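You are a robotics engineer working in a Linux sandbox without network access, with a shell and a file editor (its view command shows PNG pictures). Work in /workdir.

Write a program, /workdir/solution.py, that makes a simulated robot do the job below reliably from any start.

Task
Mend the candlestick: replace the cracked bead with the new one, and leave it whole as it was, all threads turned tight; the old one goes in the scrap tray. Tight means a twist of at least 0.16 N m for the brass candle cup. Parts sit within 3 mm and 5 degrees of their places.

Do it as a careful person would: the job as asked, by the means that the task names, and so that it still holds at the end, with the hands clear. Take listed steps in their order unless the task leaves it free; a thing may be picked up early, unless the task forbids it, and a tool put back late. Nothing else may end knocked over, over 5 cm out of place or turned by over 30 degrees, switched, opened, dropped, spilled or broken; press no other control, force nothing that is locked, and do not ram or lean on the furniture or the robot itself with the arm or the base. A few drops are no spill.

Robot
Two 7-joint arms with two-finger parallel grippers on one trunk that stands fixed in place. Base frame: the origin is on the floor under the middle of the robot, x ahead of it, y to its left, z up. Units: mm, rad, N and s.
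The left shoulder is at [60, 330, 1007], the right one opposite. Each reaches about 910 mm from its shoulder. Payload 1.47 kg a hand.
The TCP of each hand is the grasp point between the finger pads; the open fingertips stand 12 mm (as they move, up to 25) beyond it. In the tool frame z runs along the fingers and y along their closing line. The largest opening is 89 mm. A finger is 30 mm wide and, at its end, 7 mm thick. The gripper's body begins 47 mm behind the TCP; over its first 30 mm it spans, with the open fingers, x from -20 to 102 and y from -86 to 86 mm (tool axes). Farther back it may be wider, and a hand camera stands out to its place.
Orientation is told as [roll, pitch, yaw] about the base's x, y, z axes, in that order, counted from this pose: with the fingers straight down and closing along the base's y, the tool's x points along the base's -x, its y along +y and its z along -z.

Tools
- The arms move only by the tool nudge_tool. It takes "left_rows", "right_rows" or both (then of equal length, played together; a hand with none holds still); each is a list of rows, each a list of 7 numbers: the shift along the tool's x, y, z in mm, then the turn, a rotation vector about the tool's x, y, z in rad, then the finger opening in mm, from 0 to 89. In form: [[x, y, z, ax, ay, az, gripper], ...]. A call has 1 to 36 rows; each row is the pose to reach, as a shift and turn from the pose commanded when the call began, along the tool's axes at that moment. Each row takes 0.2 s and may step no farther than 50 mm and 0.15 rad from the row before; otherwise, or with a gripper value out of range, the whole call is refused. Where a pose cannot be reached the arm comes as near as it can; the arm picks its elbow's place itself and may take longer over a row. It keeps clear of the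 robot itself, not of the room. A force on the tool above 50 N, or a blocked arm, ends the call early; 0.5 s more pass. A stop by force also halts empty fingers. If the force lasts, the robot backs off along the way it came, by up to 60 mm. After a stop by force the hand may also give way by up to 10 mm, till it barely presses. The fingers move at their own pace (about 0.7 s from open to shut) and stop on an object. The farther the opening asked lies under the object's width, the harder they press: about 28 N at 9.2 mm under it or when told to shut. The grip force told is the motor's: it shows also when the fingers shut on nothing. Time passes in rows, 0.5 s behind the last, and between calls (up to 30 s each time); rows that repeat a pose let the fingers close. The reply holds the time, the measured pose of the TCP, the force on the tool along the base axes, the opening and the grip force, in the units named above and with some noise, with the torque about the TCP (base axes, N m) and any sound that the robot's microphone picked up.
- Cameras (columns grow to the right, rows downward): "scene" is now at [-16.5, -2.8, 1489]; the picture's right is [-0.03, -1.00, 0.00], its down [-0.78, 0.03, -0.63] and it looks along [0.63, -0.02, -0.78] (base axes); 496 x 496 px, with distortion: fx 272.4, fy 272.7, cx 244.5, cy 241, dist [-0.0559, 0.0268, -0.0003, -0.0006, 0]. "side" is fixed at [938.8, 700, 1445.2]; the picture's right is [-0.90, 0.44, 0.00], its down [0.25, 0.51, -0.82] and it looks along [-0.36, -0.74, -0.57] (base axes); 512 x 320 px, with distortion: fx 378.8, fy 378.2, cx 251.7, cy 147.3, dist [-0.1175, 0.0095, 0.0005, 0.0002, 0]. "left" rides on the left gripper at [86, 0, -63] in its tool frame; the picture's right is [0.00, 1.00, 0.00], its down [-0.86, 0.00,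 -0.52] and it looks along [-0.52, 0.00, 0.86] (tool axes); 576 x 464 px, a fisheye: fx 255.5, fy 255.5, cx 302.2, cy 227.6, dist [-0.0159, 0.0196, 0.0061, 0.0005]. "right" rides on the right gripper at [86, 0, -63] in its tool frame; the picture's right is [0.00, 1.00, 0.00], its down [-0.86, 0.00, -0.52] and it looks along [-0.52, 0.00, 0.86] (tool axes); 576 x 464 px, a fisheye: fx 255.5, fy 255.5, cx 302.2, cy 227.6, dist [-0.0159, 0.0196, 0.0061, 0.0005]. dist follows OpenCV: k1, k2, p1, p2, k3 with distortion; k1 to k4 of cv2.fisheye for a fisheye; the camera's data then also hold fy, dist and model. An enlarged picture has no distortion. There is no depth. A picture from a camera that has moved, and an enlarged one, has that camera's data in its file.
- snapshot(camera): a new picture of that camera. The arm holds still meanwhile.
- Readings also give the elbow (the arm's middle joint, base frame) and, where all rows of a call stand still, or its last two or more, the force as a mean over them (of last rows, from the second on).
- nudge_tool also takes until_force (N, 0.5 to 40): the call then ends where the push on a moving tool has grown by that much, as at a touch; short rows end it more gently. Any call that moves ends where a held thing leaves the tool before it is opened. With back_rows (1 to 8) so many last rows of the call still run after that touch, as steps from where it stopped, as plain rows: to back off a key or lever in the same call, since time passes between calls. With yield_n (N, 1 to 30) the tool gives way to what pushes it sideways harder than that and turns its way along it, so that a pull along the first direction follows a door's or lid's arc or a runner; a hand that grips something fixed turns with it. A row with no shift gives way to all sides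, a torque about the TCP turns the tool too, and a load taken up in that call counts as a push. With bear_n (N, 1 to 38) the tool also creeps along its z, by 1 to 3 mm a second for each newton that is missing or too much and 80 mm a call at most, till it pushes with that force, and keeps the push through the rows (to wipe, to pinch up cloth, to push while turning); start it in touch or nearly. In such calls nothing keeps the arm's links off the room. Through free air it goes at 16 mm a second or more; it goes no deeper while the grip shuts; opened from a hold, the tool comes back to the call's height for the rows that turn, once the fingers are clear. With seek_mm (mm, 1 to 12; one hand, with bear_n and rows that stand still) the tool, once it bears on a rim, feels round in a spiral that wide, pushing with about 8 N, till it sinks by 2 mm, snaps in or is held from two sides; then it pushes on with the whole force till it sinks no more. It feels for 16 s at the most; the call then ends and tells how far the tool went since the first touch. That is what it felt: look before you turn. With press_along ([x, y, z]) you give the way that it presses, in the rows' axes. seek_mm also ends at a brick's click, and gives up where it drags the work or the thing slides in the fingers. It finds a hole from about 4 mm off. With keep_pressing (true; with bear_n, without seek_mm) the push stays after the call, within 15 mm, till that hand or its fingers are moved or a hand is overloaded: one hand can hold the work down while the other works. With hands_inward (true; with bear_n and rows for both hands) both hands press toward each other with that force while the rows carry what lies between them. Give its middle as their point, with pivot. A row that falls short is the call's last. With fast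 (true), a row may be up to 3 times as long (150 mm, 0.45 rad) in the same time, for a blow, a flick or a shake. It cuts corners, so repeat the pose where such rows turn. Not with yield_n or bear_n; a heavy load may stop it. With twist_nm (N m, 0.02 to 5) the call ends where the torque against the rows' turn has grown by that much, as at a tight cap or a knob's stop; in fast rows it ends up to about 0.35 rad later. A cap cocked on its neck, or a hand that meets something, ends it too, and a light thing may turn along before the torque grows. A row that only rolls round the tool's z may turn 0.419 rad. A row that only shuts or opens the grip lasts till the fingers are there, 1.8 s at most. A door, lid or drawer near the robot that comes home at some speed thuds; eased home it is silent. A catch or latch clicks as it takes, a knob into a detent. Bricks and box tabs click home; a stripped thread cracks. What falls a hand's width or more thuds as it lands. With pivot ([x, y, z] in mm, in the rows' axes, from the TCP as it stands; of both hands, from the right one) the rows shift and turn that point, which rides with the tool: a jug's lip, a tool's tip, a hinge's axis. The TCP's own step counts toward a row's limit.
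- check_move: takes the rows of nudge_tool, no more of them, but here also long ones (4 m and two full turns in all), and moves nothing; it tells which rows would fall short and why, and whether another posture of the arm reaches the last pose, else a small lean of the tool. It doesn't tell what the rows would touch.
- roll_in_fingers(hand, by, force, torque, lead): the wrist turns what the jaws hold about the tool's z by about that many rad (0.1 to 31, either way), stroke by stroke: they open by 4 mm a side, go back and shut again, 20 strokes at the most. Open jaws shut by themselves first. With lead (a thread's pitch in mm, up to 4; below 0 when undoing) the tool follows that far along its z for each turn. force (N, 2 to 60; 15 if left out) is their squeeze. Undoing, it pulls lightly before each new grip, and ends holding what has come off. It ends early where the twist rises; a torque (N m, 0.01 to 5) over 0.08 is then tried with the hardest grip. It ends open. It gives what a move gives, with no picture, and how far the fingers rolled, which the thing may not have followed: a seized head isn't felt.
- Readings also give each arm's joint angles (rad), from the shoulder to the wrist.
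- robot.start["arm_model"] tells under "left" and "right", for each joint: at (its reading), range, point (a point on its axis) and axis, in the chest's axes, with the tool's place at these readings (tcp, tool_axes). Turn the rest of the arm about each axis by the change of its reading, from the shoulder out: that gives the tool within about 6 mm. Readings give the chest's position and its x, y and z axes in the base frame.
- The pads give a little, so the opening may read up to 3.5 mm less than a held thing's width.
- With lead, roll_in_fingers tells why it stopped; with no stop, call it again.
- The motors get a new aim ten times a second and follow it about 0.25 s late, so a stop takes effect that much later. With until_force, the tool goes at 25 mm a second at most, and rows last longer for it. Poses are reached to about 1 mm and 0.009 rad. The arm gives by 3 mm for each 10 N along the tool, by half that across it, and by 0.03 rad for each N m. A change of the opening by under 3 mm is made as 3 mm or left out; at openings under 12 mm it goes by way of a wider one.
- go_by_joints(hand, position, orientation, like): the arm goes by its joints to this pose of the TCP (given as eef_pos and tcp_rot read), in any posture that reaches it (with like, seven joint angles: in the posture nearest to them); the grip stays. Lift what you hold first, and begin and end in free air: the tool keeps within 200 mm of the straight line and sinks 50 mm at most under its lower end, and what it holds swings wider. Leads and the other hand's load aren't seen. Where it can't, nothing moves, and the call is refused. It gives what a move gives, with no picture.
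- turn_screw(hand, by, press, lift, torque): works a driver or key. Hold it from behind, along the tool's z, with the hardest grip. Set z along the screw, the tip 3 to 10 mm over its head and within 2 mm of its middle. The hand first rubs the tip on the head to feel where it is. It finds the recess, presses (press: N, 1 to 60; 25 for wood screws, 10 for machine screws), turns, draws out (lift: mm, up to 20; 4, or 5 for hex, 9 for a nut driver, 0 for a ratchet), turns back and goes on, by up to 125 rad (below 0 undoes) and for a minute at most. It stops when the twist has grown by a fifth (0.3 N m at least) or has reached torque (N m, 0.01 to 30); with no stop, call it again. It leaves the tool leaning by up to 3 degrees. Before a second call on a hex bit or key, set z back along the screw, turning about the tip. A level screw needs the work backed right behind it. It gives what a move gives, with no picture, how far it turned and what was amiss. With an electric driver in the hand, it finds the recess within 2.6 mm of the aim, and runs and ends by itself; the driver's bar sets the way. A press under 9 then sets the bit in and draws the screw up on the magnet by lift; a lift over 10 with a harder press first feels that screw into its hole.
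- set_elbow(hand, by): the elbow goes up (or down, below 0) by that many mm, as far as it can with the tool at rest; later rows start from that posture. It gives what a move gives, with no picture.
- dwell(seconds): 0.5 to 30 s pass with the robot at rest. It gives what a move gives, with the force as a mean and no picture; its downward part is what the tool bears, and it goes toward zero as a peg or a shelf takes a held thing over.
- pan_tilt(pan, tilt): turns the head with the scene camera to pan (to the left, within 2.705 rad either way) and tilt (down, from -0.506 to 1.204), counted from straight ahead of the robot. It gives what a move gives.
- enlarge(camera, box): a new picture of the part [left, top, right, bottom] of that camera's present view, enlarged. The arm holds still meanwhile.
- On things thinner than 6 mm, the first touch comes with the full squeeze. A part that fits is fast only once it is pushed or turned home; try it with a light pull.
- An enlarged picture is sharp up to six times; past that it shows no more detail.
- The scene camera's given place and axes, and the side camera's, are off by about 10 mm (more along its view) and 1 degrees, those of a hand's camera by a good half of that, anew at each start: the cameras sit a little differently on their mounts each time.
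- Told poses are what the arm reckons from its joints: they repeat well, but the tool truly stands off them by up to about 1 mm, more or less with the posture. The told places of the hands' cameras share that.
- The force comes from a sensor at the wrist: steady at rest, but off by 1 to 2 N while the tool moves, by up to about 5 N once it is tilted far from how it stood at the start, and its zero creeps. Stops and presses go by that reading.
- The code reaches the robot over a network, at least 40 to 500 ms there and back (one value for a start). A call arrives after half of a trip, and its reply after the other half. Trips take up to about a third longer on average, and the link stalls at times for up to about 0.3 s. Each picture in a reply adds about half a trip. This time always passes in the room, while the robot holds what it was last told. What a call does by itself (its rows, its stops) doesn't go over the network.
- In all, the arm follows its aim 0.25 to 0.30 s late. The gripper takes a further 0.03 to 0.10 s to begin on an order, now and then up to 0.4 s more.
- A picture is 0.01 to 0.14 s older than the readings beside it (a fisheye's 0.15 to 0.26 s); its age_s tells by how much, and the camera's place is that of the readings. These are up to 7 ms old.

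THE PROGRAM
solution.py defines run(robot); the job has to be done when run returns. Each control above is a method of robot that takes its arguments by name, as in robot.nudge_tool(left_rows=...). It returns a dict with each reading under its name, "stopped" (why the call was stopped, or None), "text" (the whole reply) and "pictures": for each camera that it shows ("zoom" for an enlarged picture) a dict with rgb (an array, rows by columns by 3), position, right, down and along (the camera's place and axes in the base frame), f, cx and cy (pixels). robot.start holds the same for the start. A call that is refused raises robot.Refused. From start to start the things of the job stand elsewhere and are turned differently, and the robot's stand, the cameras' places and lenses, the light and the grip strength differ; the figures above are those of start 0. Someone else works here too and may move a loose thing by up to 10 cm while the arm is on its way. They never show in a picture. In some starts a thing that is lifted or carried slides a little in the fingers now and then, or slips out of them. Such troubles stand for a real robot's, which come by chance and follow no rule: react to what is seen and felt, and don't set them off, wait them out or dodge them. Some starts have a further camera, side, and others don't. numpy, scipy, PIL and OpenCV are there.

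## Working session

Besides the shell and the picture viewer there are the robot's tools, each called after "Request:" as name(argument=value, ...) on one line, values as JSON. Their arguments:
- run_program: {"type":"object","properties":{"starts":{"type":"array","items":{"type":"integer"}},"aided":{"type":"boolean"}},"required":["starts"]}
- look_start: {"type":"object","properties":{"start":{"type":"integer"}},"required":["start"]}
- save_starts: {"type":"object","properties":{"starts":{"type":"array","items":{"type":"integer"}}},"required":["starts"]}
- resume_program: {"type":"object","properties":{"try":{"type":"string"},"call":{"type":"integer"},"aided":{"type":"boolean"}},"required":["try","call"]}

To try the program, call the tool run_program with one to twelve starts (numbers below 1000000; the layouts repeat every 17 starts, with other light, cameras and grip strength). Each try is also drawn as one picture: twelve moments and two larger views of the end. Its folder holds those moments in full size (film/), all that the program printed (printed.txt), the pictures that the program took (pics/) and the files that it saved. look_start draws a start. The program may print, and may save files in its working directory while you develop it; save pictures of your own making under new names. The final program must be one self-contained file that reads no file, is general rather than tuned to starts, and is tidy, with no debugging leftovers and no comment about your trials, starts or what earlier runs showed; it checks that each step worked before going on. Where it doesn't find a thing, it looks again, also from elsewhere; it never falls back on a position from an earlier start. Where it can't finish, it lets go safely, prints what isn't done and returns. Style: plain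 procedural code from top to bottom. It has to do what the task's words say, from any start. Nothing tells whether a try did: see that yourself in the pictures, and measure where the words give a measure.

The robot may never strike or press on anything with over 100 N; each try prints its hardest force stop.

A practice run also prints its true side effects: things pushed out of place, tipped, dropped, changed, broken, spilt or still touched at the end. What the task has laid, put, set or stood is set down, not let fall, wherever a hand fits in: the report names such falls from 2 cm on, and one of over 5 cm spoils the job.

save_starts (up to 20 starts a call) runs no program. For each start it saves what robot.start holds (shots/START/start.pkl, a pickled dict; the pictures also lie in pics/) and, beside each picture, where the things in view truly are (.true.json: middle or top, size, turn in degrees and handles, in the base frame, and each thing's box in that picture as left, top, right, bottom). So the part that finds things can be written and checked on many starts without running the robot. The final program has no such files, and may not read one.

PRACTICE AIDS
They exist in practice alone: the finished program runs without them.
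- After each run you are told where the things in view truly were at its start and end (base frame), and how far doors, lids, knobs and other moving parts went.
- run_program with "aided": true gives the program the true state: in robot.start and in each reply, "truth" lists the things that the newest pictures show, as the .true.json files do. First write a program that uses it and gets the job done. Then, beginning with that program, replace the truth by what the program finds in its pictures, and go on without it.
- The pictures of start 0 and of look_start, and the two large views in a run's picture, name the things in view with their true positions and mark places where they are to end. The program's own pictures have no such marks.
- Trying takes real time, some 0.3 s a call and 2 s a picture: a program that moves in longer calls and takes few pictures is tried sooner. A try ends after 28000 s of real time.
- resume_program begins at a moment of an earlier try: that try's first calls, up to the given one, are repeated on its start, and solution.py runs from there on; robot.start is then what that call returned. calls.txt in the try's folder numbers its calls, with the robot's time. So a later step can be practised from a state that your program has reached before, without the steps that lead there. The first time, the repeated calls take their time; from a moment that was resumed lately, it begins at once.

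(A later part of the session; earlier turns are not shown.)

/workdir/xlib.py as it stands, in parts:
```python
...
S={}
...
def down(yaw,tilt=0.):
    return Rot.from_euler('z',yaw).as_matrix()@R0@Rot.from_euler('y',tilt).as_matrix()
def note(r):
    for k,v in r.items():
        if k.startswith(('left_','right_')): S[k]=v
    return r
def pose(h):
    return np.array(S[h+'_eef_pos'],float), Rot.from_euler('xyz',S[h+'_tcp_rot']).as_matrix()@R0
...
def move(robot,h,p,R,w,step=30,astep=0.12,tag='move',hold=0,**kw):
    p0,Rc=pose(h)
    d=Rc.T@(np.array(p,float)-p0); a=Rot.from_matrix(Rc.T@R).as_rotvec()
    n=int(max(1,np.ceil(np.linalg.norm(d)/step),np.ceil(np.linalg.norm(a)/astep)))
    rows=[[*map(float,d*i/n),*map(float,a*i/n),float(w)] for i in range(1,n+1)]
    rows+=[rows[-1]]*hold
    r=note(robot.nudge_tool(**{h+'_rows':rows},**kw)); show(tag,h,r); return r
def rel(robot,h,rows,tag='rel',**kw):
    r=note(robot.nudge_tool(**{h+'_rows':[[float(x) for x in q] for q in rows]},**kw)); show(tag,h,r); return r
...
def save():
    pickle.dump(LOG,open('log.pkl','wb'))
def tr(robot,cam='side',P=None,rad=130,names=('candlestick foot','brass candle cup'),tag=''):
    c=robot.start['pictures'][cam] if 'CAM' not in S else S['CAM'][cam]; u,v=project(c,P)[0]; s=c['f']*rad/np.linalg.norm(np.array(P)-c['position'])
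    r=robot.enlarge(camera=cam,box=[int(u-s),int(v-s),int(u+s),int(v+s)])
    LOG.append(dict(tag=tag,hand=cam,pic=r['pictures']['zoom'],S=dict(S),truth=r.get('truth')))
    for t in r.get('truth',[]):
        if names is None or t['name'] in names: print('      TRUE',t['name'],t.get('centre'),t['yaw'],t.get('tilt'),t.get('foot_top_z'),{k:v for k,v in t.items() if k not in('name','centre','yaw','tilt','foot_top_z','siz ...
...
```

Request:
resume_program(try="011_start0", call=285, aided=true)

```text
start 0: the program ran to its end; ended at 643 s after 42 calls; force stops 0; side effects: cs pan is still touched; cs cup is still touched; picture: runs/012_start0/film.png
truly, at the start (base frame, mm): candlestick foot middle [513.0, 20.0, 825.0], turned 160.0 degrees; blue glass bead middle [513.0, 20.0, 783.0], turned 160.0 degrees; brass spacer middle [513.0, 20.0, 804.0], turned 160.0 degrees; green glass bead middle [513.0, 20.0, 824.0], turned 160.0 degrees; new bead middle [784.0, 175.0, 759.0], turned -131.0 degrees; red glass bead middle [513.0, 20.0, 882.0], turned 160.0 degrees; brass drip pan middle [513.0, 20.0, 902.0], turned 160.0 degrees; brass candle cup middle [513.0, 20.0, 920.0], turned 160.0 degrees; cracked bead middle [513.0, 20.0, 854.0], turned 160.0 degrees; scrap tray top [590.0, -138.0, 744.0], turned -135.0 degrees
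truly, at the end (base frame, mm): candlestick foot middle [516.0, 21.0, 825.0], turned 159.0 degrees; blue glass bead middle [516.0, 21.0, 783.0], turned 159.0 degrees; brass spacer middle [516.0, 21.0, 804.0], turned 159.0 degrees; green glass bead middle [516.0, 21.0, 824.0], turned 159.0 degrees; new bead middle [784.0, 175.0, 759.0], turned -131.0 degrees; red glass bead middle [516.0, 22.0, 882.0], turned 135.0 degrees; brass drip pan middle [516.0, 22.0, 902.0], turned 158.0 degrees; brass candle cup middle [516.0, 21.0, 920.0], turned -124.0 degrees; cracked bead middle [516.0, 21.0, 854.0], turned 144.0 degrees; scrap tray top [590.0, -138.0, 744.0], turned -135.0 degrees; scrap tray middle [590.0, -138.0, 754.0], turned -135.0 degrees; repair tray middle [726.0, 193.0, 746.0], turned -131.0 degrees; leaflet middle [922.0, -36.0, 873.0], turned -134.0 degrees
.0] 159.0 0 [740.0, 911.0] {}
      TRUE brass candle cup [515.0, 20.0, 920.0] -104.0 0 [901.0, 939.0] {}
turn t 634.8 [516.8, 19.2, 934.4] [-0.007, 0.002, 2.55] F [-3.4, -4.1, 19.4] T [-0.33, 0.26, 0.11] w 27.6 g 27.5 q [0.579, 0.375, 0.086, 1.651, -0.035, 1.112, 1.267]   []
turn t 636.3 [516.8, 19.2, 934.4] [-0.007, 0.002, 2.489] F [-4.0, -3.8, 19.3] T [-0.28, 0.17, 0.11] w 27.6 g 28.0 q [0.586, 0.374, 0.077, 1.651, -0.031, 1.112, 1.325]   []
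      TRUE candlestick foot [515.0, 20.0, 825.0] 159.0 0 [740.0, 911.0] {}
      TRUE brass candle cup [515.0, 20.0, 920.0] -111.0 0 [901.0, 939.0] {}
turn t 638.1 [516.7, 19.2, 934.4] [-0.007, 0.002, 2.428] F [-4.4, -4.4, 20.7] T [-0.34, 0.21, 0.11] w 27.6 g 28.0 q [0.595, 0.374, 0.068, 1.651, -0.028, 1.112, 1.384]   []
turn t 639.7 [516.7, 19.2, 934.4] [-0.007, 0.002, 2.372] F [-3.7, -4.4, 19.5] T [-0.33, 0.18, 0.13] w 27.6 g 27.8 q [0.602, 0.374, 0.059, 1.651, -0.024, 1.112, 1.438]   []
      TRUE candlestick foot [515.0, 21.0, 825.0] 159.0 0 [740.0, 911.0] {}
      TRUE brass candle cup [515.0, 21.0, 920.0] -117.0 0 [901.0, 939.0] {}
turn t 641.5 [516.6, 19.2, 934.4] [-0.007, 0.0, 2.311] F [-4.4, -4.5, 20.4] T [-0.37, 0.18, 0.13] w 27.6 g 27.2 q [0.609, 0.374, 0.052, 1.651, -0.021, 1.112, 1.497]   []
turn t 643.1 [516.5, 19.3, 934.4] [-0.007, 0.0, 2.252] F [-3.6, -3.8, 19.2] T [-0.36, 0.25, 0.14] w 27.6 g 27.6 q [0.616, 0.374, 0.044, 1.651, -0.017, 1.112, 1.553]   []
      TRUE candlestick foot [516.0, 21.0, 825.0] 159.0 0 [740.0, 911.0] {}
      TRUE brass candle cup [516.0, 21.0, 920.0] -124.0 0 [901.0, 939.0] {}
time_s: 643.1
left_eef_pos: [414.8, 129.5, 935.2]
left_tcp_rot: [-0.002, -1.031, -0.801]
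left_force: [0.3, -0.3, -0.4]
left_mean force: [0.31, -0.3, -0.49]
left_wrist_torque: [-0.02, -0.03, -0.02]
left_width: 88.8
left_grip_force: 0.0
left_joint angles: [1.47, -1.056, -1.44, 2.765, -2.313, 0.251, -1.958]
left_elbow: [86.8, 586.0, 1157.1]
right_eef_pos: [516.5, 19.3, 934.4]
right_tcp_rot: [-0.007, 0.0, 2.252]
right_force: [-3.6, -3.8, 19.2]
right_mean force: [-3.62, -3.79, 19.69]
right_still pressing with: 20
right_wrist_torque: [-0.36, 0.25, 0.14]
right_width: 27.6
right_grip_force: 27.6
right_joint angles: [0.616, 0.374, 0.044, 1.651, -0.017, 1.112, 1.553]
right_elbow: [186.1, -238.2, 1261.0]
right joints allow a turn about the tool's z of: [1.571, -5.236]
chest position: [-0.4, -0.1, 1007.0]
chest axes: [[1.0, 0.0, 0.0004], [0.0, 1.0, 0.0001], [-0.0004, -0.0001, 1.0]]
head pan, tilt: [-0.033, 0.89]
```

```bash
cd /workdir; d=$(ls -d runs/* | tail -1); cat $d/printed.txt | sed 's/ q \[[^]]*\]//' | cut -c1-200 | grep -v "^left_"; tail -1 $d/calls.txt
```

```text
hello t 597.2 [515.7, 18.9, 938.1] [0.002, -0.007, 3.061] F [-0.1, 0.8, -0.1] T [-0.1, 0.0, 0.01] w 42.0 g 0.1   []
move t 599.2 [515.4, 18.9, 939.3] [-0.002, 0.003, -2.593] F [0.1, 0.7, 0.0] T [-0.09, 0.01, 0.01] w 42.0 g 0.2   []
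grip t 600.6 [515.1, 19.1, 939.5] [-0.003, 0.003, -2.595] F [0.1, 1.0, 0.3] T [-0.09, 0.04, 0.01] w 27.9 g 27.6   []
press t 602.9 [515.9, 19.7, 936.3] [-0.002, 0.014, -2.597] F [-5.0, -3.5, 19.7] T [-0.17, 0.18, -0.02] w 27.6 g 27.8   []
turn t 604.4 [516.0, 19.8, 936.2] [0.002, 0.014, -2.651] F [-5.7, -3.6, 19.9] T [-0.14, 0.08, 0.04] w 27.6 g 27.4   []
turn t 606.0 [516.3, 19.9, 935.8] [0.002, 0.01, -2.714] F [-5.2, -2.9, 19.8] T [-0.2, 0.18, 0.09] w 27.6 g 27.8   []
      TRUE candlestick foot [515.0, 19.0, 825.0] 161.0 0 [740.0, 911.0] {}
      TRUE brass candle cup [515.0, 19.0, 920.0] -50.0 0 [901.0, 939.0] {}
turn t 607.8 [516.3, 19.7, 936.0] [-0.002, 0.011, -2.767] F [-4.7, -3.8, 19.9] T [-0.22, 0.22, 0.1] w 27.6 g 27.4   []
turn t 609.3 [516.4, 19.7, 936.0] [-0.002, 0.014, -2.833] F [-5.4, -4.1, 21.2] T [-0.3, 0.17, 0.09] w 27.6 g 28.0   []
      TRUE candlestick foot [515.0, 19.0, 825.0] 160.0 0 [740.0, 911.0] {}
      TRUE brass candle cup [515.0, 19.0, 920.0] -57.0 0 [901.0, 939.0] {}
turn t 611.1 [516.4, 19.7, 935.8] [-0.003, 0.012, -2.892] F [-3.7, -3.1, 20.6] T [-0.2, 0.22, 0.04] w 27.6 g 27.7   []
turn t 612.7 [516.5, 19.7, 935.6] [-0.002, 0.012, -2.953] F [-3.9, -3.5, 20.5] T [-0.11, 0.19, 0.11] w 27.6 g 27.9   []
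      TRUE candlestick foot [515.0, 20.0, 825.0] 160.0 0 [740.0, 911.0] {}
      TRUE brass candle cup [515.0, 20.0, 920.0] -63.0 0 [901.0, 939.0] {}
turn t 614.5 [516.7, 19.9, 935.2] [-0.001, 0.014, -3.014] F [-3.1, -3.7, 19.0] T [-0.06, 0.11, 0.13] w 27.6 g 28.1   []
turn t 616.0 [516.7, 19.9, 935.1] [-0.002, 0.012, -3.072] F [-3.3, -3.7, 20.3] T [-0.16, 0.2, 0.14] w 27.6 g 27.3   []
      TRUE candlestick foot [515.0, 20.0, 825.0] 160.0 0 [740.0, 911.0] {}
      TRUE brass candle cup [515.0, 20.0, 920.0] -70.0 0 [901.0, 939.0] {}
turn t 617.8 [516.9, 19.8, 935.0] [-0.004, 0.009, -3.131] F [-3.8, -3.2, 20.3] T [-0.34, 0.05, 0.15] w 27.6 g 27.9   []
turn t 619.4 [516.9, 19.7, 935.0] [-0.003, 0.009, 3.094] F [-3.4, -2.6, 20.5] T [-0.36, 0.22, 0.16] w 27.6 g 27.9   []
      TRUE candlestick foot [515.0, 20.0, 825.0] 160.0 0 [740.0, 911.0] {}
      TRUE brass candle cup [515.0, 20.0, 920.0] -76.0 0 [901.0, 939.0] {}
turn t 621.1 [516.9, 19.6, 934.9] [-0.007, 0.011, 3.035] F [-3.0, -2.5, 18.9] T [-0.32, 0.19, 0.14] w 27.6 g 27.1   []
turn t 622.7 [517.0, 19.5, 934.8] [-0.007, 0.007, 2.97] F [-3.5, -3.3, 20.2] T [-0.31, 0.12, 0.17] w 27.6 g 28.1   []
      TRUE candlestick foot [515.0, 20.0, 825.0] 160.0 0 [740.0, 911.0] {}
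      TRUE brass candle cup [515.0, 20.0, 920.0] -83.0 0 [901.0, 939.0] {}
turn t 624.5 [517.0, 19.5, 934.7] [-0.007, 0.007, 2.917] F [-3.3, -3.0, 20.3] T [-0.34, 0.22, 0.18] w 27.6 g 27.9   []
turn t 626.0 [516.9, 19.4, 934.7] [-0.007, 0.008, 2.854] F [-2.5, -2.1, 19.1] T [-0.4, 0.21, 0.19] w 27.6 g 27.7   []
      TRUE candlestick foot [515.0, 20.0, 825.0] 160.0 0 [740.0, 911.0] {}
      TRUE brass candle cup [515.0, 20.0, 920.0] -90.0 0 [901.0, 939.0] {}
turn t 627.9 [516.8, 19.4, 934.7] [-0.007, 0.009, 2.796] F [-3.0, -2.3, 18.9] T [-0.36, 0.15, 0.18] w 27.6 g 28.2   []
turn t 629.5 [516.8, 19.3, 934.6] [-0.008, 0.009, 2.728] F [-3.9, -2.7, 20.2] T [-0.38, 0.15, 0.11] w 27.6 g 28.5   []
      TRUE candlestick foot [515.0, 20.0, 825.0] 159.0 0 [740.0, 911.0] {}
      TRUE brass candle cup [515.0, 20.0, 920.0] -97.0 0 [901.0, 939.0] {}
turn t 631.3 [516.7, 19.3, 934.5] [-0.009, 0.009, 2.667] F [-3.4, -3.1, 20.3] T [-0.37, 0.22, 0.11] w 27.6 g 27.7   []
turn t 633.0 [516.8, 19.2, 934.5] [-0.007, 0.004, 2.609] F [-3.1, -4.4, 19.6] T [-0.29, 0.35, 0.12] w 27.6 g 28.1   []
      TRUE candlestick foot [515.0, 20.0, 825.0] 159.0 0 [740.0, 911.0] {}
      TRUE brass candle cup [515.0, 20.0, 920.0] -104.0 0 [901.0, 939.0] {}
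turn t 634.8 [516.8, 19.2, 934.4] [-0.007, 0.002, 2.55] F [-3.4, -4.1, 19.4] T [-0.33, 0.26, 0.11] w 27.6 g 27.5   []
turn t 636.3 [516.8, 19.2, 934.4] [-0.007, 0.002, 2.489] F [-4.0, -3.8, 19.3] T [-0.28, 0.17, 0.11] w 27.6 g 28.0   []
      TRUE candlestick foot [515.0, 20.0, 825.0] 159.0 0 [740.0, 911.0] {}
      TRUE brass candle cup [515.0, 20.0, 920.0] -111.0 0 [901.0, 939.0] {}
turn t 638.1 [516.7, 19.2, 934.4] [-0.007, 0.002, 2.428] F [-4.4, -4.4, 20.7] T [-0.34, 0.21, 0.11] w 27.6 g 28.0   []
turn t 639.7 [516.7, 19.2, 934.4] [-0.007, 0.002, 2.372] F [-3.7, -4.4, 19.5] T [-0.33, 0.18, 0.13] w 27.6 g 27.8   []
      TRUE candlestick foot [515.0, 21.0, 825.0] 159.0 0 [740.0, 911.0] {}
      TRUE brass candle cup [515.0, 21.0, 920.0] -117.0 0 [901.0, 939.0] {}
turn t 641.5 [516.6, 19.2, 934.4] [-0.007, 0.0, 2.311] F [-4.4, -4.5, 20.4] T [-0.37, 0.18, 0.13] w 27.6 g 27.2   []
turn t 643.1 [516.5, 19.3, 934.4] [-0.007, 0.0, 2.252] F [-3.6, -3.8, 19.2] T [-0.36, 0.25, 0.14] w 27.6 g 27.6   []
      TRUE candlestick foot [516.0, 21.0, 825.0] 159.0 0 [740.0, 911.0] {}
      TRUE brass candle cup [516.0, 21.0, 920.0] -124.0 0 [901.0, 939.0] {}
time_s: 643.1
right_eef_pos: [516.5, 19.3, 934.4]
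right_tcp_rot: [-0.007, 0.0, 2.252]
right_force: [-3.6, -3.8, 19.2]
right_mean force: [-3.62, -3.79, 19.69]
right_still pressing with: 20
right_wrist_torque: [-0.36, 0.25, 0.14]
right_width: 27.6
right_grip_force: 27.6
right_joint angles: [0.616, 0.374, 0.044, 1.651, -0.017, 1.112, 1.553]
right_elbow: [186.1, -238.2, 1261.0]
right joints allow a turn about the tool's z of: [1.571, -5.236]
chest position: [-0.4, -0.1, 1007.0]
chest axes: [[1.0, 0.0, 0.0004], [0.0, 1.0, 0.0001], [-0.0004, -0.0001, 1.0]]
head pan, tilt: [-0.033, 0.89]
327 643.2 s enlarge
```

```bash
cd /workdir; grep -i -c "sound\|crack" runs/012_start0/printed.txt; cat > e8.py <<'E'
def cams(robot,w):
    note(robot.start); S['CAM']={}
    for cam in ('side','right'):
        r=robot.snapshot(camera=cam); S['CAM'][cam]={k:v for k,v in r['pictures'][cam].items() if k!='rgb'}
    rel(robot,'right',[[0,0,0,0,0,0,w]],'hello')
def run(robot):
    cams(robot,42)
    h='right'
    rod=np.array([515,18.8,911.])
    move(robot,h,[*rod[:2],941],down(-1.0),42)
    rel(robot,h,[[0,0,0,0,0,0,0]],'grip')
    for i in range(20):
        r=rel(robot,h,[[0,0,0,0,0,0.02*k,0] for k in range(1,6)],'turn')
        tr(robot,'side',rod,60)
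    print(r['text'])
    save()
E
cat xlib.py e8.py > solution.py
```

```text
0
```

Request:
resume_program(try="011_start0", call=285, aided=true)

```text
start 0: the program ran to its end; ended at 643 s after 45 calls; force stops 0; side effects: cs cup is still touched; picture: runs/013_start0/film.png
truly, at the start (base frame, mm): candlestick foot middle [513.0, 20.0, 825.0], turned 160.0 degrees; blue glass bead middle [513.0, 20.0, 783.0], turned 160.0 degrees; brass spacer middle [513.0, 20.0, 804.0], turned 160.0 degrees; green glass bead middle [513.0, 20.0, 824.0], turned 160.0 degrees; new bead middle [784.0, 175.0, 759.0], turned -131.0 degrees; red glass bead middle [513.0, 20.0, 882.0], turned 160.0 degrees; brass drip pan middle [513.0, 20.0, 902.0], turned 160.0 degrees; brass candle cup middle [513.0, 20.0, 920.0], turned 160.0 degrees; cracked bead middle [513.0, 20.0, 854.0], turned 160.0 degrees; scrap tray top [590.0, -138.0, 744.0], turned -135.0 degrees
truly, at the end (base frame, mm): candlestick foot middle [515.0, 19.0, 825.0], turned 92.0 degrees; blue glass bead middle [516.0, 19.0, 783.0], turned 91.0 degrees; brass spacer middle [515.0, 19.0, 804.0], turned 91.0 degrees; green glass bead middle [516.0, 18.0, 824.0], turned 91.0 degrees; new bead middle [784.0, 175.0, 759.0], turned -131.0 degrees; red glass bead middle [516.0, 19.0, 882.0], turned 68.0 degrees; brass drip pan middle [516.0, 19.0, 902.0], turned 91.0 degrees; brass candle cup middle [515.0, 19.0, 920.0], turned -155.0 degrees; cracked bead middle [516.0, 19.0, 854.0], turned 77.0 degrees; scrap tray top [590.0, -138.0, 744.0], turned -135.0 degrees; scrap tray middle [590.0, -138.0, 754.0], turned -135.0 degrees; repair tray middle [726.0, 193.0, 746.0], turned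 -131.0 degrees; leaflet middle [922.0, -36.0, 873.0], turned -134.0 degrees
 19.0, 825.0] 115.0 0 [740.0, 911.0] {}
      TRUE brass candle cup [515.0, 19.0, 920.0] -127.0 0 [901.0, 939.0] {}
turn t 634.7 [514.5, 18.9, 941.0] [0.002, 0.0, -2.588] F [0.2, 0.2, -0.2] T [-0.04, 0.04, 0.16] w 27.6 g 28.1 q [0.443, 0.375, 0.251, 1.639, -0.103, 1.14, 0.168]   []
      TRUE candlestick foot [515.0, 19.0, 825.0] 111.0 0 [740.0, 911.0] {}
      TRUE brass candle cup [515.0, 19.0, 920.0] -132.0 0 [901.0, 939.0] {}
turn t 636.7 [515.2, 19.1, 940.8] [0.002, 0.0, -2.686] F [0.5, 0.4, -0.2] T [-0.02, 0.06, 0.16] w 27.6 g 27.3 q [0.456, 0.377, 0.237, 1.637, -0.098, 1.14, 0.262]   []
      TRUE candlestick foot [515.0, 19.0, 825.0] 106.0 0 [740.0, 911.0] {}
      TRUE brass candle cup [515.0, 19.0, 920.0] -138.0 0 [901.0, 939.0] {}
turn t 638.7 [515.3, 19.0, 940.8] [0.002, 0.0, -2.787] F [0.5, 0.0, -0.1] T [-0.01, 0.06, 0.18] w 27.6 g 28.1 q [0.466, 0.377, 0.225, 1.635, -0.091, 1.141, 0.36]   []
      TRUE candlestick foot [516.0, 19.0, 825.0] 101.0 0 [740.0, 911.0] {}
      TRUE brass candle cup [516.0, 19.0, 920.0] -144.0 0 [901.0, 939.0] {}
turn t 640.8 [514.9, 19.3, 940.8] [0.002, -0.002, -2.887] F [0.3, 0.6, 0.0] T [-0.1, 0.05, 0.14] w 27.6 g 27.8 q [0.478, 0.375, 0.211, 1.635, -0.086, 1.143, 0.456]   []
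      TRUE candlestick foot [515.0, 19.0, 825.0] 97.0 0 [740.0, 911.0] {}
      TRUE brass candle cup [515.0, 19.0, 920.0] -149.0 0 [901.0, 939.0] {}
turn t 642.7 [515.2, 19.1, 940.8] [0.002, -0.002, -2.99] F [0.3, 0.7, -0.3] T [-0.04, 0.05, 0.15] w 27.6 g 27.8 q [0.489, 0.375, 0.197, 1.634, -0.079, 1.143, 0.555]   []
      TRUE candlestick foot [515.0, 19.0, 825.0] 92.0 0 [740.0, 911.0] {}
      TRUE brass candle cup [515.0, 19.0, 920.0] -155.0 0 [901.0, 939.0] {}
time_s: 642.7
left_eef_pos: [415.1, 129.6, 935.0]
left_tcp_rot: [-0.002, -1.032, -0.801]
left_force: [0.3, -0.3, -0.5]
left_wrist_torque: [-0.03, -0.03, -0.02]
left_width: 88.8
left_grip_force: 0.2
left_joint angles: [1.47, -1.056, -1.44, 2.765, -2.313, 0.251, -1.958]
left_elbow: [86.8, 586.0, 1157.1]
right_eef_pos: [515.2, 19.1, 940.8]
right_tcp_rot: [0.002, -0.002, -2.99]
right_force: [0.3, 0.7, -0.3]
right_wrist_torque: [-0.04, 0.05, 0.15]
right_width: 27.6
right_grip_force: 27.8
right_joint angles: [0.489, 0.375, 0.197, 1.634, -0.079, 1.143, 0.555]
right_elbow: [192.1, -248.0, 1260.9]
right joints allow a turn about the tool's z of: [2.618, -4.189]
chest position: [0.0, 0.0, 1007.0]
chest axes: [[1.0, 0.0, 0.0], [0.0, 1.0, 0.0], [0.0, 0.0, 1.0]]
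head pan, tilt: [-0.033, 0.89]
```

```bash
cd /workdir; cat > turns.sh <<'E'
d=$(ls -d runs/* | tail -1); cat $d/printed.txt | sed 's/ q \[[^]]*\]//; s/TRUE candlestick foot/foot/; s/TRUE brass candle cup/cup/; s/ 0 \[[0-9., ]*\] {}//' | grep -v "^left_\|^right_\|^chest\|^head\|^time_s\|^right j" | grep -v '^ *\["stopped' | awk '/^ +(foot|cup)/{printf " |%s", $0; next}{printf "\n%s", substr($0,1,175)}' | tr -s ' '; echo; tail -1 $d/calls.txt; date
E
sh turns.sh
```

```text
hello t 597.2 [515.7, 18.9, 938.1] [0.002, -0.007, 3.061] F [-0.1, 0.8, -0.1] T [-0.1, 0.0, 0.01] w 42.0 g 0.0 []
move t 601.8 [515.1, 18.3, 941.1] [0.002, 0.0, -0.993] F [0.6, 0.4, 0.0] T [-0.05, 0.09, 0.01] w 42.0 g 0.1 []
grip t 602.9 [514.9, 18.3, 941.2] [0.002, 0.0, -0.995] F [0.3, 0.2, -0.2] T [-0.04, 0.09, 0.01] w 28.5 g 27.6 []
turn t 604.7 [514.9, 18.4, 941.2] [0.0, -0.002, -1.095] F [-0.2, 0.0, 0.2] T [0.0, -0.02, 0.06] w 27.9 g 27.7 [] | foot [515.0, 19.0, 825.0] 161.0 | cup [515.0, 19.0, 920.0] -51.0
turn t 606.6 [514.8, 18.4, 941.2] [0.0, -0.002, -1.187] F [0.1, 0.5, 0.2] T [-0.07, 0.04, 0.14] w 27.9 g 28.4 [] | foot [515.0, 19.0, 825.0] 161.0 | cup [515.0, 19.0, 920.0] -55.0
turn t 608.6 [514.7, 18.4, 941.2] [0.0, 0.0, -1.288] F [0.2, 0.1, 0.1] T [-0.05, 0.01, 0.15] w 27.9 g 27.9 [] | foot [515.0, 19.0, 825.0] 161.0 | cup [515.0, 19.0, 920.0] -61.0
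turn t 610.6 [514.8, 18.3, 941.2] [0.0, -0.002, -1.39] F [0.1, 0.5, -0.3] T [-0.04, 0.02, 0.17] w 27.6 g 28.0 [] | foot [515.0, 19.0, 825.0] 159.0 | cup [515.0, 19.0, 920.0] -67.0
turn t 612.6 [514.6, 18.4, 941.2] [0.0, -0.002, -1.489] F [0.7, 0.3, 0.2] T [-0.07, 0.1, 0.15] w 27.6 g 27.8 [] | foot [515.0, 19.0, 825.0] 156.0 | cup [515.0, 19.0, 920.0] -72.0
turn t 614.6 [514.8, 18.5, 941.2] [0.002, -0.002, -1.587] F [0.4, 0.9, 0.0] T [-0.08, 0.05, 0.19] w 27.6 g 28.1 [] | foot [515.0, 19.0, 825.0] 152.0 | cup [515.0, 19.0, 920.0] -78.0
turn t 616.6 [515.0, 18.3, 941.2] [0.002, -0.002, -1.69] F [0.3, 0.3, 0.0] T [-0.08, 0.08, 0.15] w 27.6 g 27.4 [] | foot [515.0, 19.0, 825.0] 148.0 | cup [515.0, 19.0, 920.0] -83.0
turn t 618.6 [514.8, 18.6, 941.2] [0.002, -0.002, -1.789] F [-0.1, -0.2, 0.0] T [0.01, 0.0, 0.18] w 27.6 g 27.7 [] | foot [515.0, 19.0, 825.0] 144.0 | cup [515.0, 19.0, 920.0] -89.0
turn t 620.8 [514.9, 18.6, 941.2] [0.002, -0.002, -1.885] F [0.3, 0.6, -0.1] T [-0.08, 0.06, 0.17] w 27.6 g 27.6 [] | foot [515.0, 19.0, 825.0] 141.0 | cup [515.0, 19.0, 920.0] -94.0
turn t 622.8 [514.7, 18.7, 941.2] [0.002, -0.004, -1.99] F [0.3, 0.1, -0.1] T [-0.02, 0.06, 0.16] w 27.6 g 28.1 [] | foot [515.0, 19.0, 825.0] 137.0 | cup [515.0, 19.0, 920.0] -99.0
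turn t 624.8 [514.9, 18.5, 941.2] [0.0, 0.002, -2.091] F [0.3, 0.5, -0.1] T [-0.07, 0.04, 0.16] w 27.6 g 27.8 [] | foot [515.0, 19.0, 825.0] 133.0 | cup [515.0, 19.0, 920.0] -104.0
turn t 626.8 [514.9, 18.5, 941.1] [0.0, 0.002, -2.189] F [0.0, 0.6, -0.2] T [-0.09, -0.01, 0.15] w 27.6 g 28.1 [] | foot [515.0, 19.0, 825.0] 128.0 | cup [515.0, 19.0, 920.0] -110.0
turn t 628.7 [514.8, 18.6, 941.1] [0.002, 0.001, -2.291] F [0.1, 0.1, -0.2] T [0.03, 0.03, 0.12] w 27.6 g 27.7 [] | foot [515.0, 19.0, 825.0] 124.0 | cup [515.0, 19.0, 920.0] -116.0
turn t 630.7 [514.6, 18.7, 941.1] [0.002, 0.0, -2.395] F [0.4, 0.2, -0.2] T [-0.06, 0.06, 0.19] w 27.6 g 28.0 [] | foot [515.0, 19.0, 825.0] 120.0 | cup [515.0, 19.0, 920.0] -121.0
turn t 632.8 [514.7, 18.7, 941.1] [0.002, 0.0, -2.487] F [0.5, 0.2, 0.1] T [-0.01, 0.09, 0.19] w 27.6 g 28.1 [] | foot [515.0, 19.0, 825.0] 115.0 | cup [515.0, 19.0, 920.0] -127.0
turn t 634.7 [514.5, 18.9, 941.0] [0.002, 0.0, -2.588] F [0.2, 0.2, -0.2] T [-0.04, 0.04, 0.16] w 27.6 g 28.1 [] | foot [515.0, 19.0, 825.0] 111.0 | cup [515.0, 19.0, 920.0] -132.0
turn t 636.7 [515.2, 19.1, 940.8] [0.002, 0.0, -2.686] F [0.5, 0.4, -0.2] T [-0.02, 0.06, 0.16] w 27.6 g 27.3 [] | foot [515.0, 19.0, 825.0] 106.0 | cup [515.0, 19.0, 920.0] -138.0
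turn t 638.7 [515.3, 19.0, 940.8] [0.002, 0.0, -2.787] F [0.5, 0.0, -0.1] T [-0.01, 0.06, 0.18] w 27.6 g 28.1 [] | foot [516.0, 19.0, 825.0] 101.0 | cup [516.0, 19.0, 920.0] -144.0
turn t 640.8 [514.9, 19.3, 940.8] [0.002, -0.002, -2.887] F [0.3, 0.6, 0.0] T [-0.1, 0.05, 0.14] w 27.6 g 27.8 [] | foot [515.0, 19.0, 825.0] 97.0 | cup [515.0, 19.0, 920.0] -149.0
turn t 642.7 [515.2, 19.1, 940.8] [0.002, -0.002, -2.99] F [0.3, 0.7, -0.3] T [-0.04, 0.05, 0.15] w 27.6 g 27.8 [] | foot [515.0, 19.0, 825.0] 92.0 | cup [515.0, 19.0, 920.0] -155.0
330 642.9 s enlarge
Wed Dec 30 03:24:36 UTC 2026
```

```bash
cd /workdir; cat > e8.py <<'E'
def cams(robot,w):
    note(robot.start); S['CAM']={}
    for cam in ('side','right'):
        r=robot.snapshot(camera=cam); S['CAM'][cam]={k:v for k,v in r['pictures'][cam].items() if k!='rgb'}
    rel(robot,'right',[[0,0,0,0,0,0,w]],'hello')
def run(robot):
    cams(robot,42)
    h='right'
    rod=np.array([515,18.8,911.])
    move(robot,h,[*rod[:2],943],down(-1.0),42)
    for T in (0.10,0.14,0.18,0.22,0.26,0.30,0.35,0.4,0.5):
        rel(robot,h,[[0,0,0,0,0,0,0]],'grip')
        rel(robot,h,[[0,0,0,0,0,0,0]]*6,'press',bear_n=10,keep_pressing=True)
        r=rel(robot,h,[[0,0,0,0,0,0.02*k,0] for k in range(1,37)],'turn %.2f'%T,bear_n=10,twist_nm=T)
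        tr(robot,'side',rod,60)
        rel(robot,h,[[0,0,-1,0,0,0,0],[0,0,-2,0,0,0,0]],'ease')
        rel(robot,h,[[0,0,0,0,0,0,42]],'open')
        move(robot,h,[*rod[:2],943],pose(h)[1],42)
    save()
E
cat xlib.py e8.py > solution.py
```

```text
(no output)
```

Request:
resume_program(try="011_start0", call=285, aided=true)

```text
start 0: the program ran to its end; ended at 729 s after 67 calls; force stops 0; side effects: cs cup is still touched; picture: runs/014_start0/film.png
truly, at the start (base frame, mm): candlestick foot middle [513.0, 20.0, 825.0], turned 160.0 degrees; blue glass bead middle [513.0, 20.0, 783.0], turned 160.0 degrees; brass spacer middle [513.0, 20.0, 804.0], turned 160.0 degrees; green glass bead middle [513.0, 20.0, 824.0], turned 160.0 degrees; new bead middle [784.0, 175.0, 759.0], turned -131.0 degrees; red glass bead middle [513.0, 20.0, 882.0], turned 160.0 degrees; brass drip pan middle [513.0, 20.0, 902.0], turned 160.0 degrees; brass candle cup middle [513.0, 20.0, 920.0], turned 160.0 degrees; cracked bead middle [513.0, 20.0, 854.0], turned 160.0 degrees; scrap tray top [590.0, -138.0, 744.0], turned -135.0 degrees
truly, at the end (base frame, mm): candlestick foot middle [558.0, 21.0, 827.0], turned 79.0 degrees; blue glass bead middle [556.0, 21.0, 785.0], turned 79.0 degrees; brass spacer middle [557.0, 21.0, 806.0], turned 79.0 degrees; green glass bead middle [558.0, 20.0, 826.0], turned 79.0 degrees; new bead middle [784.0, 175.0, 759.0], turned -131.0 degrees; red glass bead middle [561.0, 22.0, 884.0], turned 55.0 degrees; brass drip pan middle [562.0, 21.0, 904.0], turned 79.0 degrees; brass candle cup middle [562.0, 21.0, 922.0], turned 178.0 degrees; cracked bead middle [560.0, 21.0, 856.0], turned 64.0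 degrees; scrap tray top [590.0, -138.0, 744.0], turned -135.0 degrees; scrap tray middle [590.0, -138.0, 754.0], turned -135.0 degrees; repair tray middle [726.0, 193.0, 746.0], turned -131.0 degrees; leaflet middle [922.0, -36.0, 873.0], turned -134.0 degrees
   []
move t 697.5 [514.9, 18.3, 942.4] [-0.047, 0.04, 3.002] F [0.5, 0.2, -0.1] T [-0.01, 0.08, 0.01] w 42.0 g 0.1 q [0.508, 0.321, 0.166, 1.721, -0.058, 1.044, 0.829]   []
grip t 699.0 [513.5, 20.4, 943.2] [-0.049, 0.038, 3.007] F [-2.2, 1.8, 0.5] T [-0.02, 0.12, 0.04] w 0.0 g 23.0 q [0.508, 0.319, 0.169, 1.719, -0.054, 1.045, 0.827]   []
press t 701.0 [514.0, 21.5, 935.3] [-0.051, 0.043, 3.007] F [-5.2, 0.0, 8.4] T [-0.03, 0.16, 0.01] w 0.0 g 22.9 q [0.51, 0.328, 0.168, 1.733, -0.058, 1.019, 0.831]   []
turn 0.40 t 709.7 [519.1, 22.5, 934.5] [-0.085, 0.005, 2.286] F [2.7, 4.0, 10.0] T [0.0, -0.03, 0.06] w 0.0 g 22.3 q [0.592, 0.326, 0.07, 1.738, -0.028, 0.991, 1.529]   []
      TRUE candlestick foot [551.0, 17.0, 827.0] 82.0 2 [739.0, 914.0] {}
      TRUE brass candle cup [549.0, 14.0, 921.0] -179.0 2 [902.0, 941.0] {}
ease t 711.1 [518.6, 22.5, 934.3] [-0.082, 0.005, 2.285] F [2.6, 3.5, 7.5] T [-0.01, -0.03, 0.06] w 0.0 g 22.5 q [0.593, 0.328, 0.07, 1.737, -0.028, 0.995, 1.529]   []
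open t 712.9 [517.3, 22.5, 933.3] [-0.08, 0.005, 2.286] F [-2.1, -0.5, -0.3] T [0.02, 0.13, 0.01] w 41.1 g 0.1 q [0.593, 0.328, 0.072, 1.738, -0.028, 0.997, 1.529]   []
move t 713.8 [512.4, 16.3, 934.2] [-0.063, 0.002, 2.288] F [-1.7, 1.0, -2.7] T [0.05, 0.11, 0.06] w 41.1 g 0.0 q [0.59, 0.311, 0.072, 1.754, -0.024, 1.014, 1.522]   []
grip t 715.2 [513.5, 15.6, 935.9] [-0.065, 0.003, 2.288] F [0.3, 0.4, 0.1] T [-0.04, 0.06, 0.01] w 0.0 g 15.4 q [0.588, 0.311, 0.07, 1.751, -0.024, 1.016, 1.52]   []
press t 717.1 [513.6, 17.2, 922.1] [-0.071, 0.003, 2.29] F [-5.0, -2.3, 8.5] T [-0.01, 0.04, 0.0] w 0.0 g 15.5 q [0.59, 0.325, 0.072, 1.773, -0.026, 0.974, 1.522]   []
turn 0.50 t 725.0 [516.2, 22.6, 907.6] [-0.07, -0.04, 1.578] F [-1.0, 4.6, 10.9] T [-0.25, -0.28, 0.14] w 0.0 g 15.1 q [0.689, 0.351, -0.031, 1.78, 0.0, 0.93, 2.224]   []
      TRUE candlestick foot [555.0, 16.0, 828.0] 80.0 4 [739.0, 917.0] {}
      TRUE brass candle cup [557.0, 10.0, 922.0] 179.0 4 [902.0, 942.0] {}
ease t 726.4 [516.0, 21.4, 907.9] [-0.068, -0.04, 1.578] F [0.0, 4.6, 8.7] T [-0.28, -0.13, 0.14] w 0.0 g 15.3 q [0.688, 0.349, -0.031, 1.784, 0.003, 0.93, 2.222]   []
open t 728.2 [515.4, 21.8, 908.6] [-0.068, -0.04, 1.582] F [-2.2, -0.2, 1.7] T [-0.01, 0.07, 0.0] w 42.0 g 0.1 q [0.688, 0.347, -0.031, 1.782, 0.002, 0.934, 2.22]   []
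move t 729.3 [514.8, 14.5, 936.1] [-0.051, -0.044, 1.564] F [-1.7, 0.7, -0.3] T [-0.11, 0.16, 0.02] w 42.0 g 0.2 q [0.677, 0.312, -0.033, 1.747, 0.017, 1.018, 2.217]   []
```

```bash
cd /workdir; sh turns.sh
```

```text
hello t 597.2 [515.7, 18.9, 938.1] [0.002, -0.007, 3.061] F [-0.1, 0.8, -0.1] T [-0.1, 0.0, 0.01] w 42.0 g 0.0 []
move t 601.8 [515.4, 18.8, 943.4] [0.0, 0.0, -0.993] F [0.5, 0.5, -0.1] T [-0.05, 0.08, 0.01] w 42.0 g 0.1 []
grip t 602.9 [515.0, 18.5, 943.3] [0.0, 0.0, -0.995] F [-1.3, -1.1, 0.1] T [0.0, 0.05, 0.0] w 28.5 g 27.6 []
press t 604.9 [515.1, 18.6, 943.3] [0.002, 0.0, -0.995] F [-3.7, -3.4, 10.3] T [-0.11, 0.24, 0.0] w 28.5 g 27.8 []
turn 0.10 t 607.8 [514.8, 19.5, 942.0] [0.002, 0.0, -1.133] F [-0.5, 0.1, 0.5] T [-0.01, 0.05, 0.0] w 27.6 g 27.9 STOP stopped in row 8 (right hand): the torque grew by the am
 ['stopped in row 8 (right hand): the torque grew by the amount asked; the commanded pose is now the measured one'] | foot [515.0, 20.0, 825.0] 159.0 | cup [515.0, 20.0, 920.0] -52.0
ease t 610.0 [514.5, 19.2, 942.0] [0.002, 0.0, -1.131] F [0.4, 0.8, -4.4] T [0.02, -0.04, 0.03] w 27.6 g 28.0 []
open t 612.3 [514.6, 19.2, 939.7] [0.0, 0.0, -1.131] F [0.4, 0.4, 0.0] T [-0.05, 0.07, 0.01] w 42.0 g 0.1 []
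move t 613.4 [514.9, 19.2, 947.2] [0.0, 0.0, -1.131] F [0.4, 0.1, -0.4] T [-0.01, 0.06, 0.01] w 42.0 g 0.0 []
grip t 614.5 [514.5, 19.2, 947.4] [0.0, 0.0, -1.131] F [-1.4, -0.7, 0.0] T [-0.02, 0.06, 0.02] w 27.6 g 28.0 []
press t 616.5 [514.7, 19.4, 947.5] [0.0, 0.0, -1.131] F [-4.0, -3.3, 10.2] T [-0.17, 0.3, 0.02] w 27.6 g 27.3 []
turn 0.14 t 620.6 [514.9, 21.5, 947.4] [0.007, 0.003, -1.283] F [-0.7, 0.0, 0.4] T [-0.14, 0.06, -0.01] w 27.6 g 28.0 STOP stopped in row 10 (right hand): the torque grew by t
 ['stopped in row 10 (right hand): the torque grew by the amount asked; the commanded pose is now the measured one'] | foot [515.0, 22.0, 825.0] 156.0 | cup [515.0, 22.0, 920.0] -60.0
ease t 622.0 [514.8, 21.5, 947.4] [0.007, 0.003, -1.283] F [1.1, 1.3, -4.3] T [-0.08, 0.01, 0.0] w 27.6 g 27.3 []
open t 623.6 [514.9, 21.6, 947.6] [0.007, 0.003, -1.283] F [0.0, 0.4, 0.0] T [-0.04, 0.0, 0.02] w 42.0 g 0.0 []
move t 624.5 [515.4, 18.3, 944.7] [0.007, 0.003, -1.283] F [0.2, 0.7, 0.0] T [-0.09, 0.03, 0.01] w 42.0 g 0.2 []
grip t 625.9 [515.7, 18.4, 944.7] [0.007, 0.003, -1.283] F [1.2, 1.0, 0.0] T [-0.08, 0.03, 0.01] w 27.6 g 28.2 []
press t 627.8 [515.7, 18.4, 944.7] [0.009, 0.003, -1.283] F [-0.6, -1.8, 10.1] T [-0.17, 0.19, 0.0] w 27.6 g 27.9 []
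turn 0.18 t 633.2 [514.5, 19.4, 944.3] [0.009, 0.009, -1.519] F [0.8, 0.4, 1.1] T [-0.08, 0.06, -0.01] w 27.6 g 28.2 STOP stopped in row 14 (right hand): the torque grew by th
 ['stopped in row 14 (right hand): the torque grew by the amount asked; the commanded pose is now the measured one'] | foot [515.0, 23.0, 825.0] 155.0 | cup [515.0, 23.0, 920.0] -71.0
ease t 634.6 [514.4, 19.4, 944.3] [0.009, 0.009, -1.517] F [1.6, 1.3, -3.9] T [-0.05, 0.01, 0.01] w 27.6 g 27.8 []
open t 636.1 [514.5, 19.5, 944.3] [0.009, 0.009, -1.517] F [0.3, 0.0, -0.2] T [0.0, 0.05, 0.0] w 42.0 g 0.3 []
move t 637.0 [515.7, 18.2, 945.1] [0.009, 0.009, -1.519] F [0.3, 0.2, -0.3] T [-0.03, 0.04, 0.01] w 42.0 g 0.0 []
grip t 638.4 [514.9, 18.4, 944.9] [0.009, 0.009, -1.517] F [-2.0, -0.2, -0.1] T [-0.05, 0.03, 0.02] w 27.6 g 28.2 []
press t 640.3 [515.4, 18.9, 945.0] [0.007, 0.01, -1.517] F [-4.7, -3.2, 10.0] T [-0.14, 0.31, 0.04] w 27.6 g 28.1 []
turn 0.22 t 651.0 [516.7, 22.0, 944.2] [0.003, 0.031, -2.14] F [-0.3, 0.6, -0.2] T [-0.04, 0.06, 0.06] w 27.6 g 27.6 STOP stopped in row 32 (right hand): the torque grew by th
 ['stopped in row 32 (right hand): the torque grew by the amount asked; the commanded pose is now the measured one'] | foot [520.0, 27.0, 825.0] 144.0 | cup [520.0, 27.0, 920.0] -106.0
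ease t 652.3 [516.7, 22.0, 944.3] [0.003, 0.031, -2.14] F [1.0, 1.5, -4.3] T [-0.03, -0.01, 0.03] w 27.6 g 27.8 []
open t 653.9 [516.8, 22.0, 944.4] [0.003, 0.031, -2.14] F [0.4, 0.4, -0.2] T [-0.04, 0.06, 0.01] w 42.0 g 0.1 []
move t 654.8 [514.9, 18.6, 945.2] [0.003, 0.031, -2.14] F [0.6, 0.4, 0.3] T [-0.04, 0.1, 0.01] w 42.0 g 0.0 []
grip t 656.0 [514.5, 18.8, 945.3] [0.001, 0.031, -2.138] F [-0.4, 0.8, 0.6] T [-0.05, 0.11, 0.03] w 27.6 g 28.0 []
press t 657.9 [514.6, 19.0, 945.3] [0.003, 0.035, -2.14] F [-3.7, -2.4, 9.4] T [-0.06, 0.22, 0.05] w 27.6 g 27.9 []
turn 0.26 t 665.0 [517.5, 21.1, 944.9] [-0.005, 0.044, -2.489] F [-0.1, 1.2, 0.0] T [-0.04, 0.07, 0.04] w 27.6 g 27.8 STOP stopped in row 19 (right hand): the torque grew by t
 ['stopped in row 19 (right hand): the torque grew by the amount asked; the commanded pose is now the measured one'] | foot [525.0, 27.0, 825.0] 133.0 | cup [525.0, 27.0, 920.0] -126.0
ease t 666.4 [517.5, 21.1, 945.0] [-0.005, 0.044, -2.487] F [1.2, 1.7, -4.2] T [0.0, 0.07, 0.05] w 27.6 g 27.5 []
open t 667.9 [517.5, 21.2, 945.1] [-0.005, 0.044, -2.487] F [0.4, 0.4, 0.1] T [-0.05, 0.07, 0.01] w 42.0 g 0.1 []
move t 668.8 [514.9, 18.6, 944.8] [-0.005, 0.044, -2.487] F [0.4, 0.1, 0.3] T [0.0, 0.07, 0.02] w 42.0 g 0.0 []
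grip t 669.9 [514.8, 18.8, 944.8] [-0.005, 0.044, -2.487] F [0.1, 0.5, 0.1] T [0.01, 0.07, 0.04] w 27.6 g 27.9 []
press t 671.8 [515.3, 19.1, 944.9] [-0.005, 0.051, -2.487] F [-4.0, -2.2, 9.8] T [-0.03, 0.13, 0.02] w 27.6 g 27.8 []
turn 0.30 t 679.4 [517.9, 20.8, 944.1] [-0.019, 0.059, -2.855] F [-0.1, -0.3, 0.5] T [-0.15, 0.01, -0.03] w 27.9 g 27.8 STOP stopped in row 21 (right hand): the torque grew by
 ['stopped in row 21 (right hand): the torque grew by the amount asked; the commanded pose is now the measured one'] | foot [531.0, 25.0, 825.0] 118.0 | cup [531.0, 25.0, 920.0] -145.0
ease t 680.8 [517.9, 20.7, 944.1] [-0.019, 0.059, -2.853] F [1.4, 0.7, -3.7] T [-0.12, -0.01, 0.01] w 27.9 g 28.0 []
open t 682.4 [518.0, 20.9, 944.3] [-0.019, 0.059, -2.852] F [-0.1, 0.5, -0.1] T [-0.06, -0.01, 0.0] w 42.0 g 0.0 []
move t 683.3 [514.7, 18.5, 945.0] [-0.018, 0.058, -2.854] F [0.2, 0.1, -0.1] T [0.0, 0.03, 0.01] w 42.0 g 0.1 []
grip t 684.6 [514.5, 19.7, 945.1] [-0.018, 0.059, -2.852] F [-0.2, 2.7, 0.4] T [-0.1, 0.01, 0.04] w 27.6 g 28.5 []
press t 686.5 [515.0, 20.1, 945.0] [-0.016, 0.065, -2.852] F [-4.9, -1.6, 10.3] T [-0.11, -0.03, -0.01] w 27.6 g 28.2 []
turn 0.35 t 693.8 [513.7, 20.6, 935.4] [-0.047, 0.044, 3.004] F [-2.3, 1.6, 0.6] T [-0.04, 0.11, 0.03] w 0.0 g 15.1 STOP stopped in row 23 (right hand): the held thing left th
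 ['stopped in row 23 (right hand): the held thing left the tool; the commanded pose is now the measured one'] | foot [542.0, 20.0, 827.0] 103.0 2 [739.0, 914.0] {} | cup [544.0, 19.0, 921.0] -161.0 2 [901.0, 941.0] {}
ease t 695.3 [514.0, 20.3, 936.5] [-0.047, 0.042, 3.004] F [-2.0, 1.3, -1.3] T [-0.03, 0.1, 0.03] w 0.0 g 14.9 []
open t 696.6 [514.4, 20.5, 937.5] [-0.047, 0.042, 3.004] F [0.5, 0.2, 0.0] T [-0.02, 0.08, 0.01] w 42.0 g 0.0 []
move t 697.5 [514.9, 18.3, 942.4] [-0.047, 0.04, 3.002] F [0.5, 0.2, -0.1] T [-0.01, 0.08, 0.01] w 42.0 g 0.1 []
grip t 699.0 [513.5, 20.4, 943.2] [-0.049, 0.038, 3.007] F [-2.2, 1.8, 0.5] T [-0.02, 0.12, 0.04] w 0.0 g 23.0 []
press t 701.0 [514.0, 21.5, 935.3] [-0.051, 0.043, 3.007] F [-5.2, 0.0, 8.4] T [-0.03, 0.16, 0.01] w 0.0 g 22.9 []
turn 0.40 t 709.7 [519.1, 22.5, 934.5] [-0.085, 0.005, 2.286] F [2.7, 4.0, 10.0] T [0.0, -0.03, 0.06] w 0.0 g 22.3 [] | foot [551.0, 17.0, 827.0] 82.0 2 [739.0, 914.0] {} | cup [549.0, 14.0, 921.0] -179.0 2 [902.0, 941.0] {}
ease t 711.1 [518.6, 22.5, 934.3] [-0.082, 0.005, 2.285] F [2.6, 3.5, 7.5] T [-0.01, -0.03, 0.06] w 0.0 g 22.5 []
open t 712.9 [517.3, 22.5, 933.3] [-0.08, 0.005, 2.286] F [-2.1, -0.5, -0.3] T [0.02, 0.13, 0.01] w 41.1 g 0.1 []
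move t 713.8 [512.4, 16.3, 934.2] [-0.063, 0.002, 2.288] F [-1.7, 1.0, -2.7] T [0.05, 0.11, 0.06] w 41.1 g 0.0 []
grip t 715.2 [513.5, 15.6, 935.9] [-0.065, 0.003, 2.288] F [0.3, 0.4, 0.1] T [-0.04, 0.06, 0.01] w 0.0 g 15.4 []
press t 717.1 [513.6, 17.2, 922.1] [-0.071, 0.003, 2.29] F [-5.0, -2.3, 8.5] T [-0.01, 0.04, 0.0] w 0.0 g 15.5 []
turn 0.50 t 725.0 [516.2, 22.6, 907.6] [-0.07, -0.04, 1.578] F [-1.0, 4.6, 10.9] T [-0.25, -0.28, 0.14] w 0.0 g 15.1 [] | foot [555.0, 16.0, 828.0] 80.0 4 [739.0, 917.0] {} | cup [557.0, 10.0, 922.0] 179.0 4 [902.0, 942.0] {}
ease t 726.4 [516.0, 21.4, 907.9] [-0.068, -0.04, 1.578] F [0.0, 4.6, 8.7] T [-0.28, -0.13, 0.14] w 0.0 g 15.3 []
open t 728.2 [515.4, 21.8, 908.6] [-0.068, -0.04, 1.582] F [-2.2, -0.2, 1.7] T [-0.01, 0.07, 0.0] w 42.0 g 0.1 []
move t 729.3 [514.8, 14.5, 936.1] [-0.051, -0.044, 1.564] F [-1.7, 0.7, -0.3] T [-0.11, 0.16, 0.02] w 42.0 g 0.2 []
352 729.3 s nudge_tool
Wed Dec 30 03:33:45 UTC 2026
```

```bash
cd /workdir; cat > e9.py <<'E'
def cams(robot,w):
    note(robot.start); S['CAM']={}
    for cam in ('side','right','scene'):
        r=robot.snapshot(camera=cam); S['CAM'][cam]={k:v for k,v in r['pictures'][cam].items() if k!='rgb'}
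    rel(robot,'right',[[0,0,0,0,0,0,w]],'hello')
def run(robot):
    cams(robot,42)
    h='right'
    rod=np.array([515,18.8,911.])
    move(robot,h,[*rod[:2],941],down(-0.6),42)
    RL=down(-0.6,-0.7)@Rot.from_euler('z',-np.pi/2).as_matrix()
    u=np.array([np.cos(-0.6),np.sin(-0.6),0])
    tip=np.array([*rod[:2],752])-u*33
    p=tip-25*RL[:,2]
    move(robot,'left',[330,200,950],down(-0.7,-0.8),0)
    move(robot,'left',[330,200,900],RL,0)
    move(robot,'left',p-60*RL[:,2]+[0,0,12],RL,0)
    move(robot,'left',p+[0,0,14],RL,0,step=8,until_force=5)
    move(robot,'left',p-[0,0,8],RL,0,step=2,until_force=5)
    rel(robot,'left',[[0,0,0,0,0,0,0]]*8,'hold',bear_n=15,keep_pressing=True,press_along=[float(x) for x in RL.T@[0,0,-1]])
    tr(robot,'side',rod-[0,0,50],260)
    tr(robot,'scene',rod-[0,0,50],260)
    rel(robot,h,[[0,0,0,0,0,0,0]],'grip')
    for i in range(30):
        r=rel(robot,h,[[0,0,0,0,0,0.025*k,0] for k in range(1,5)],'turn')
        tr(robot,'side',rod,60)
    save()
E
cat xlib.py e9.py > solution.py
```

```text
(no output)
```

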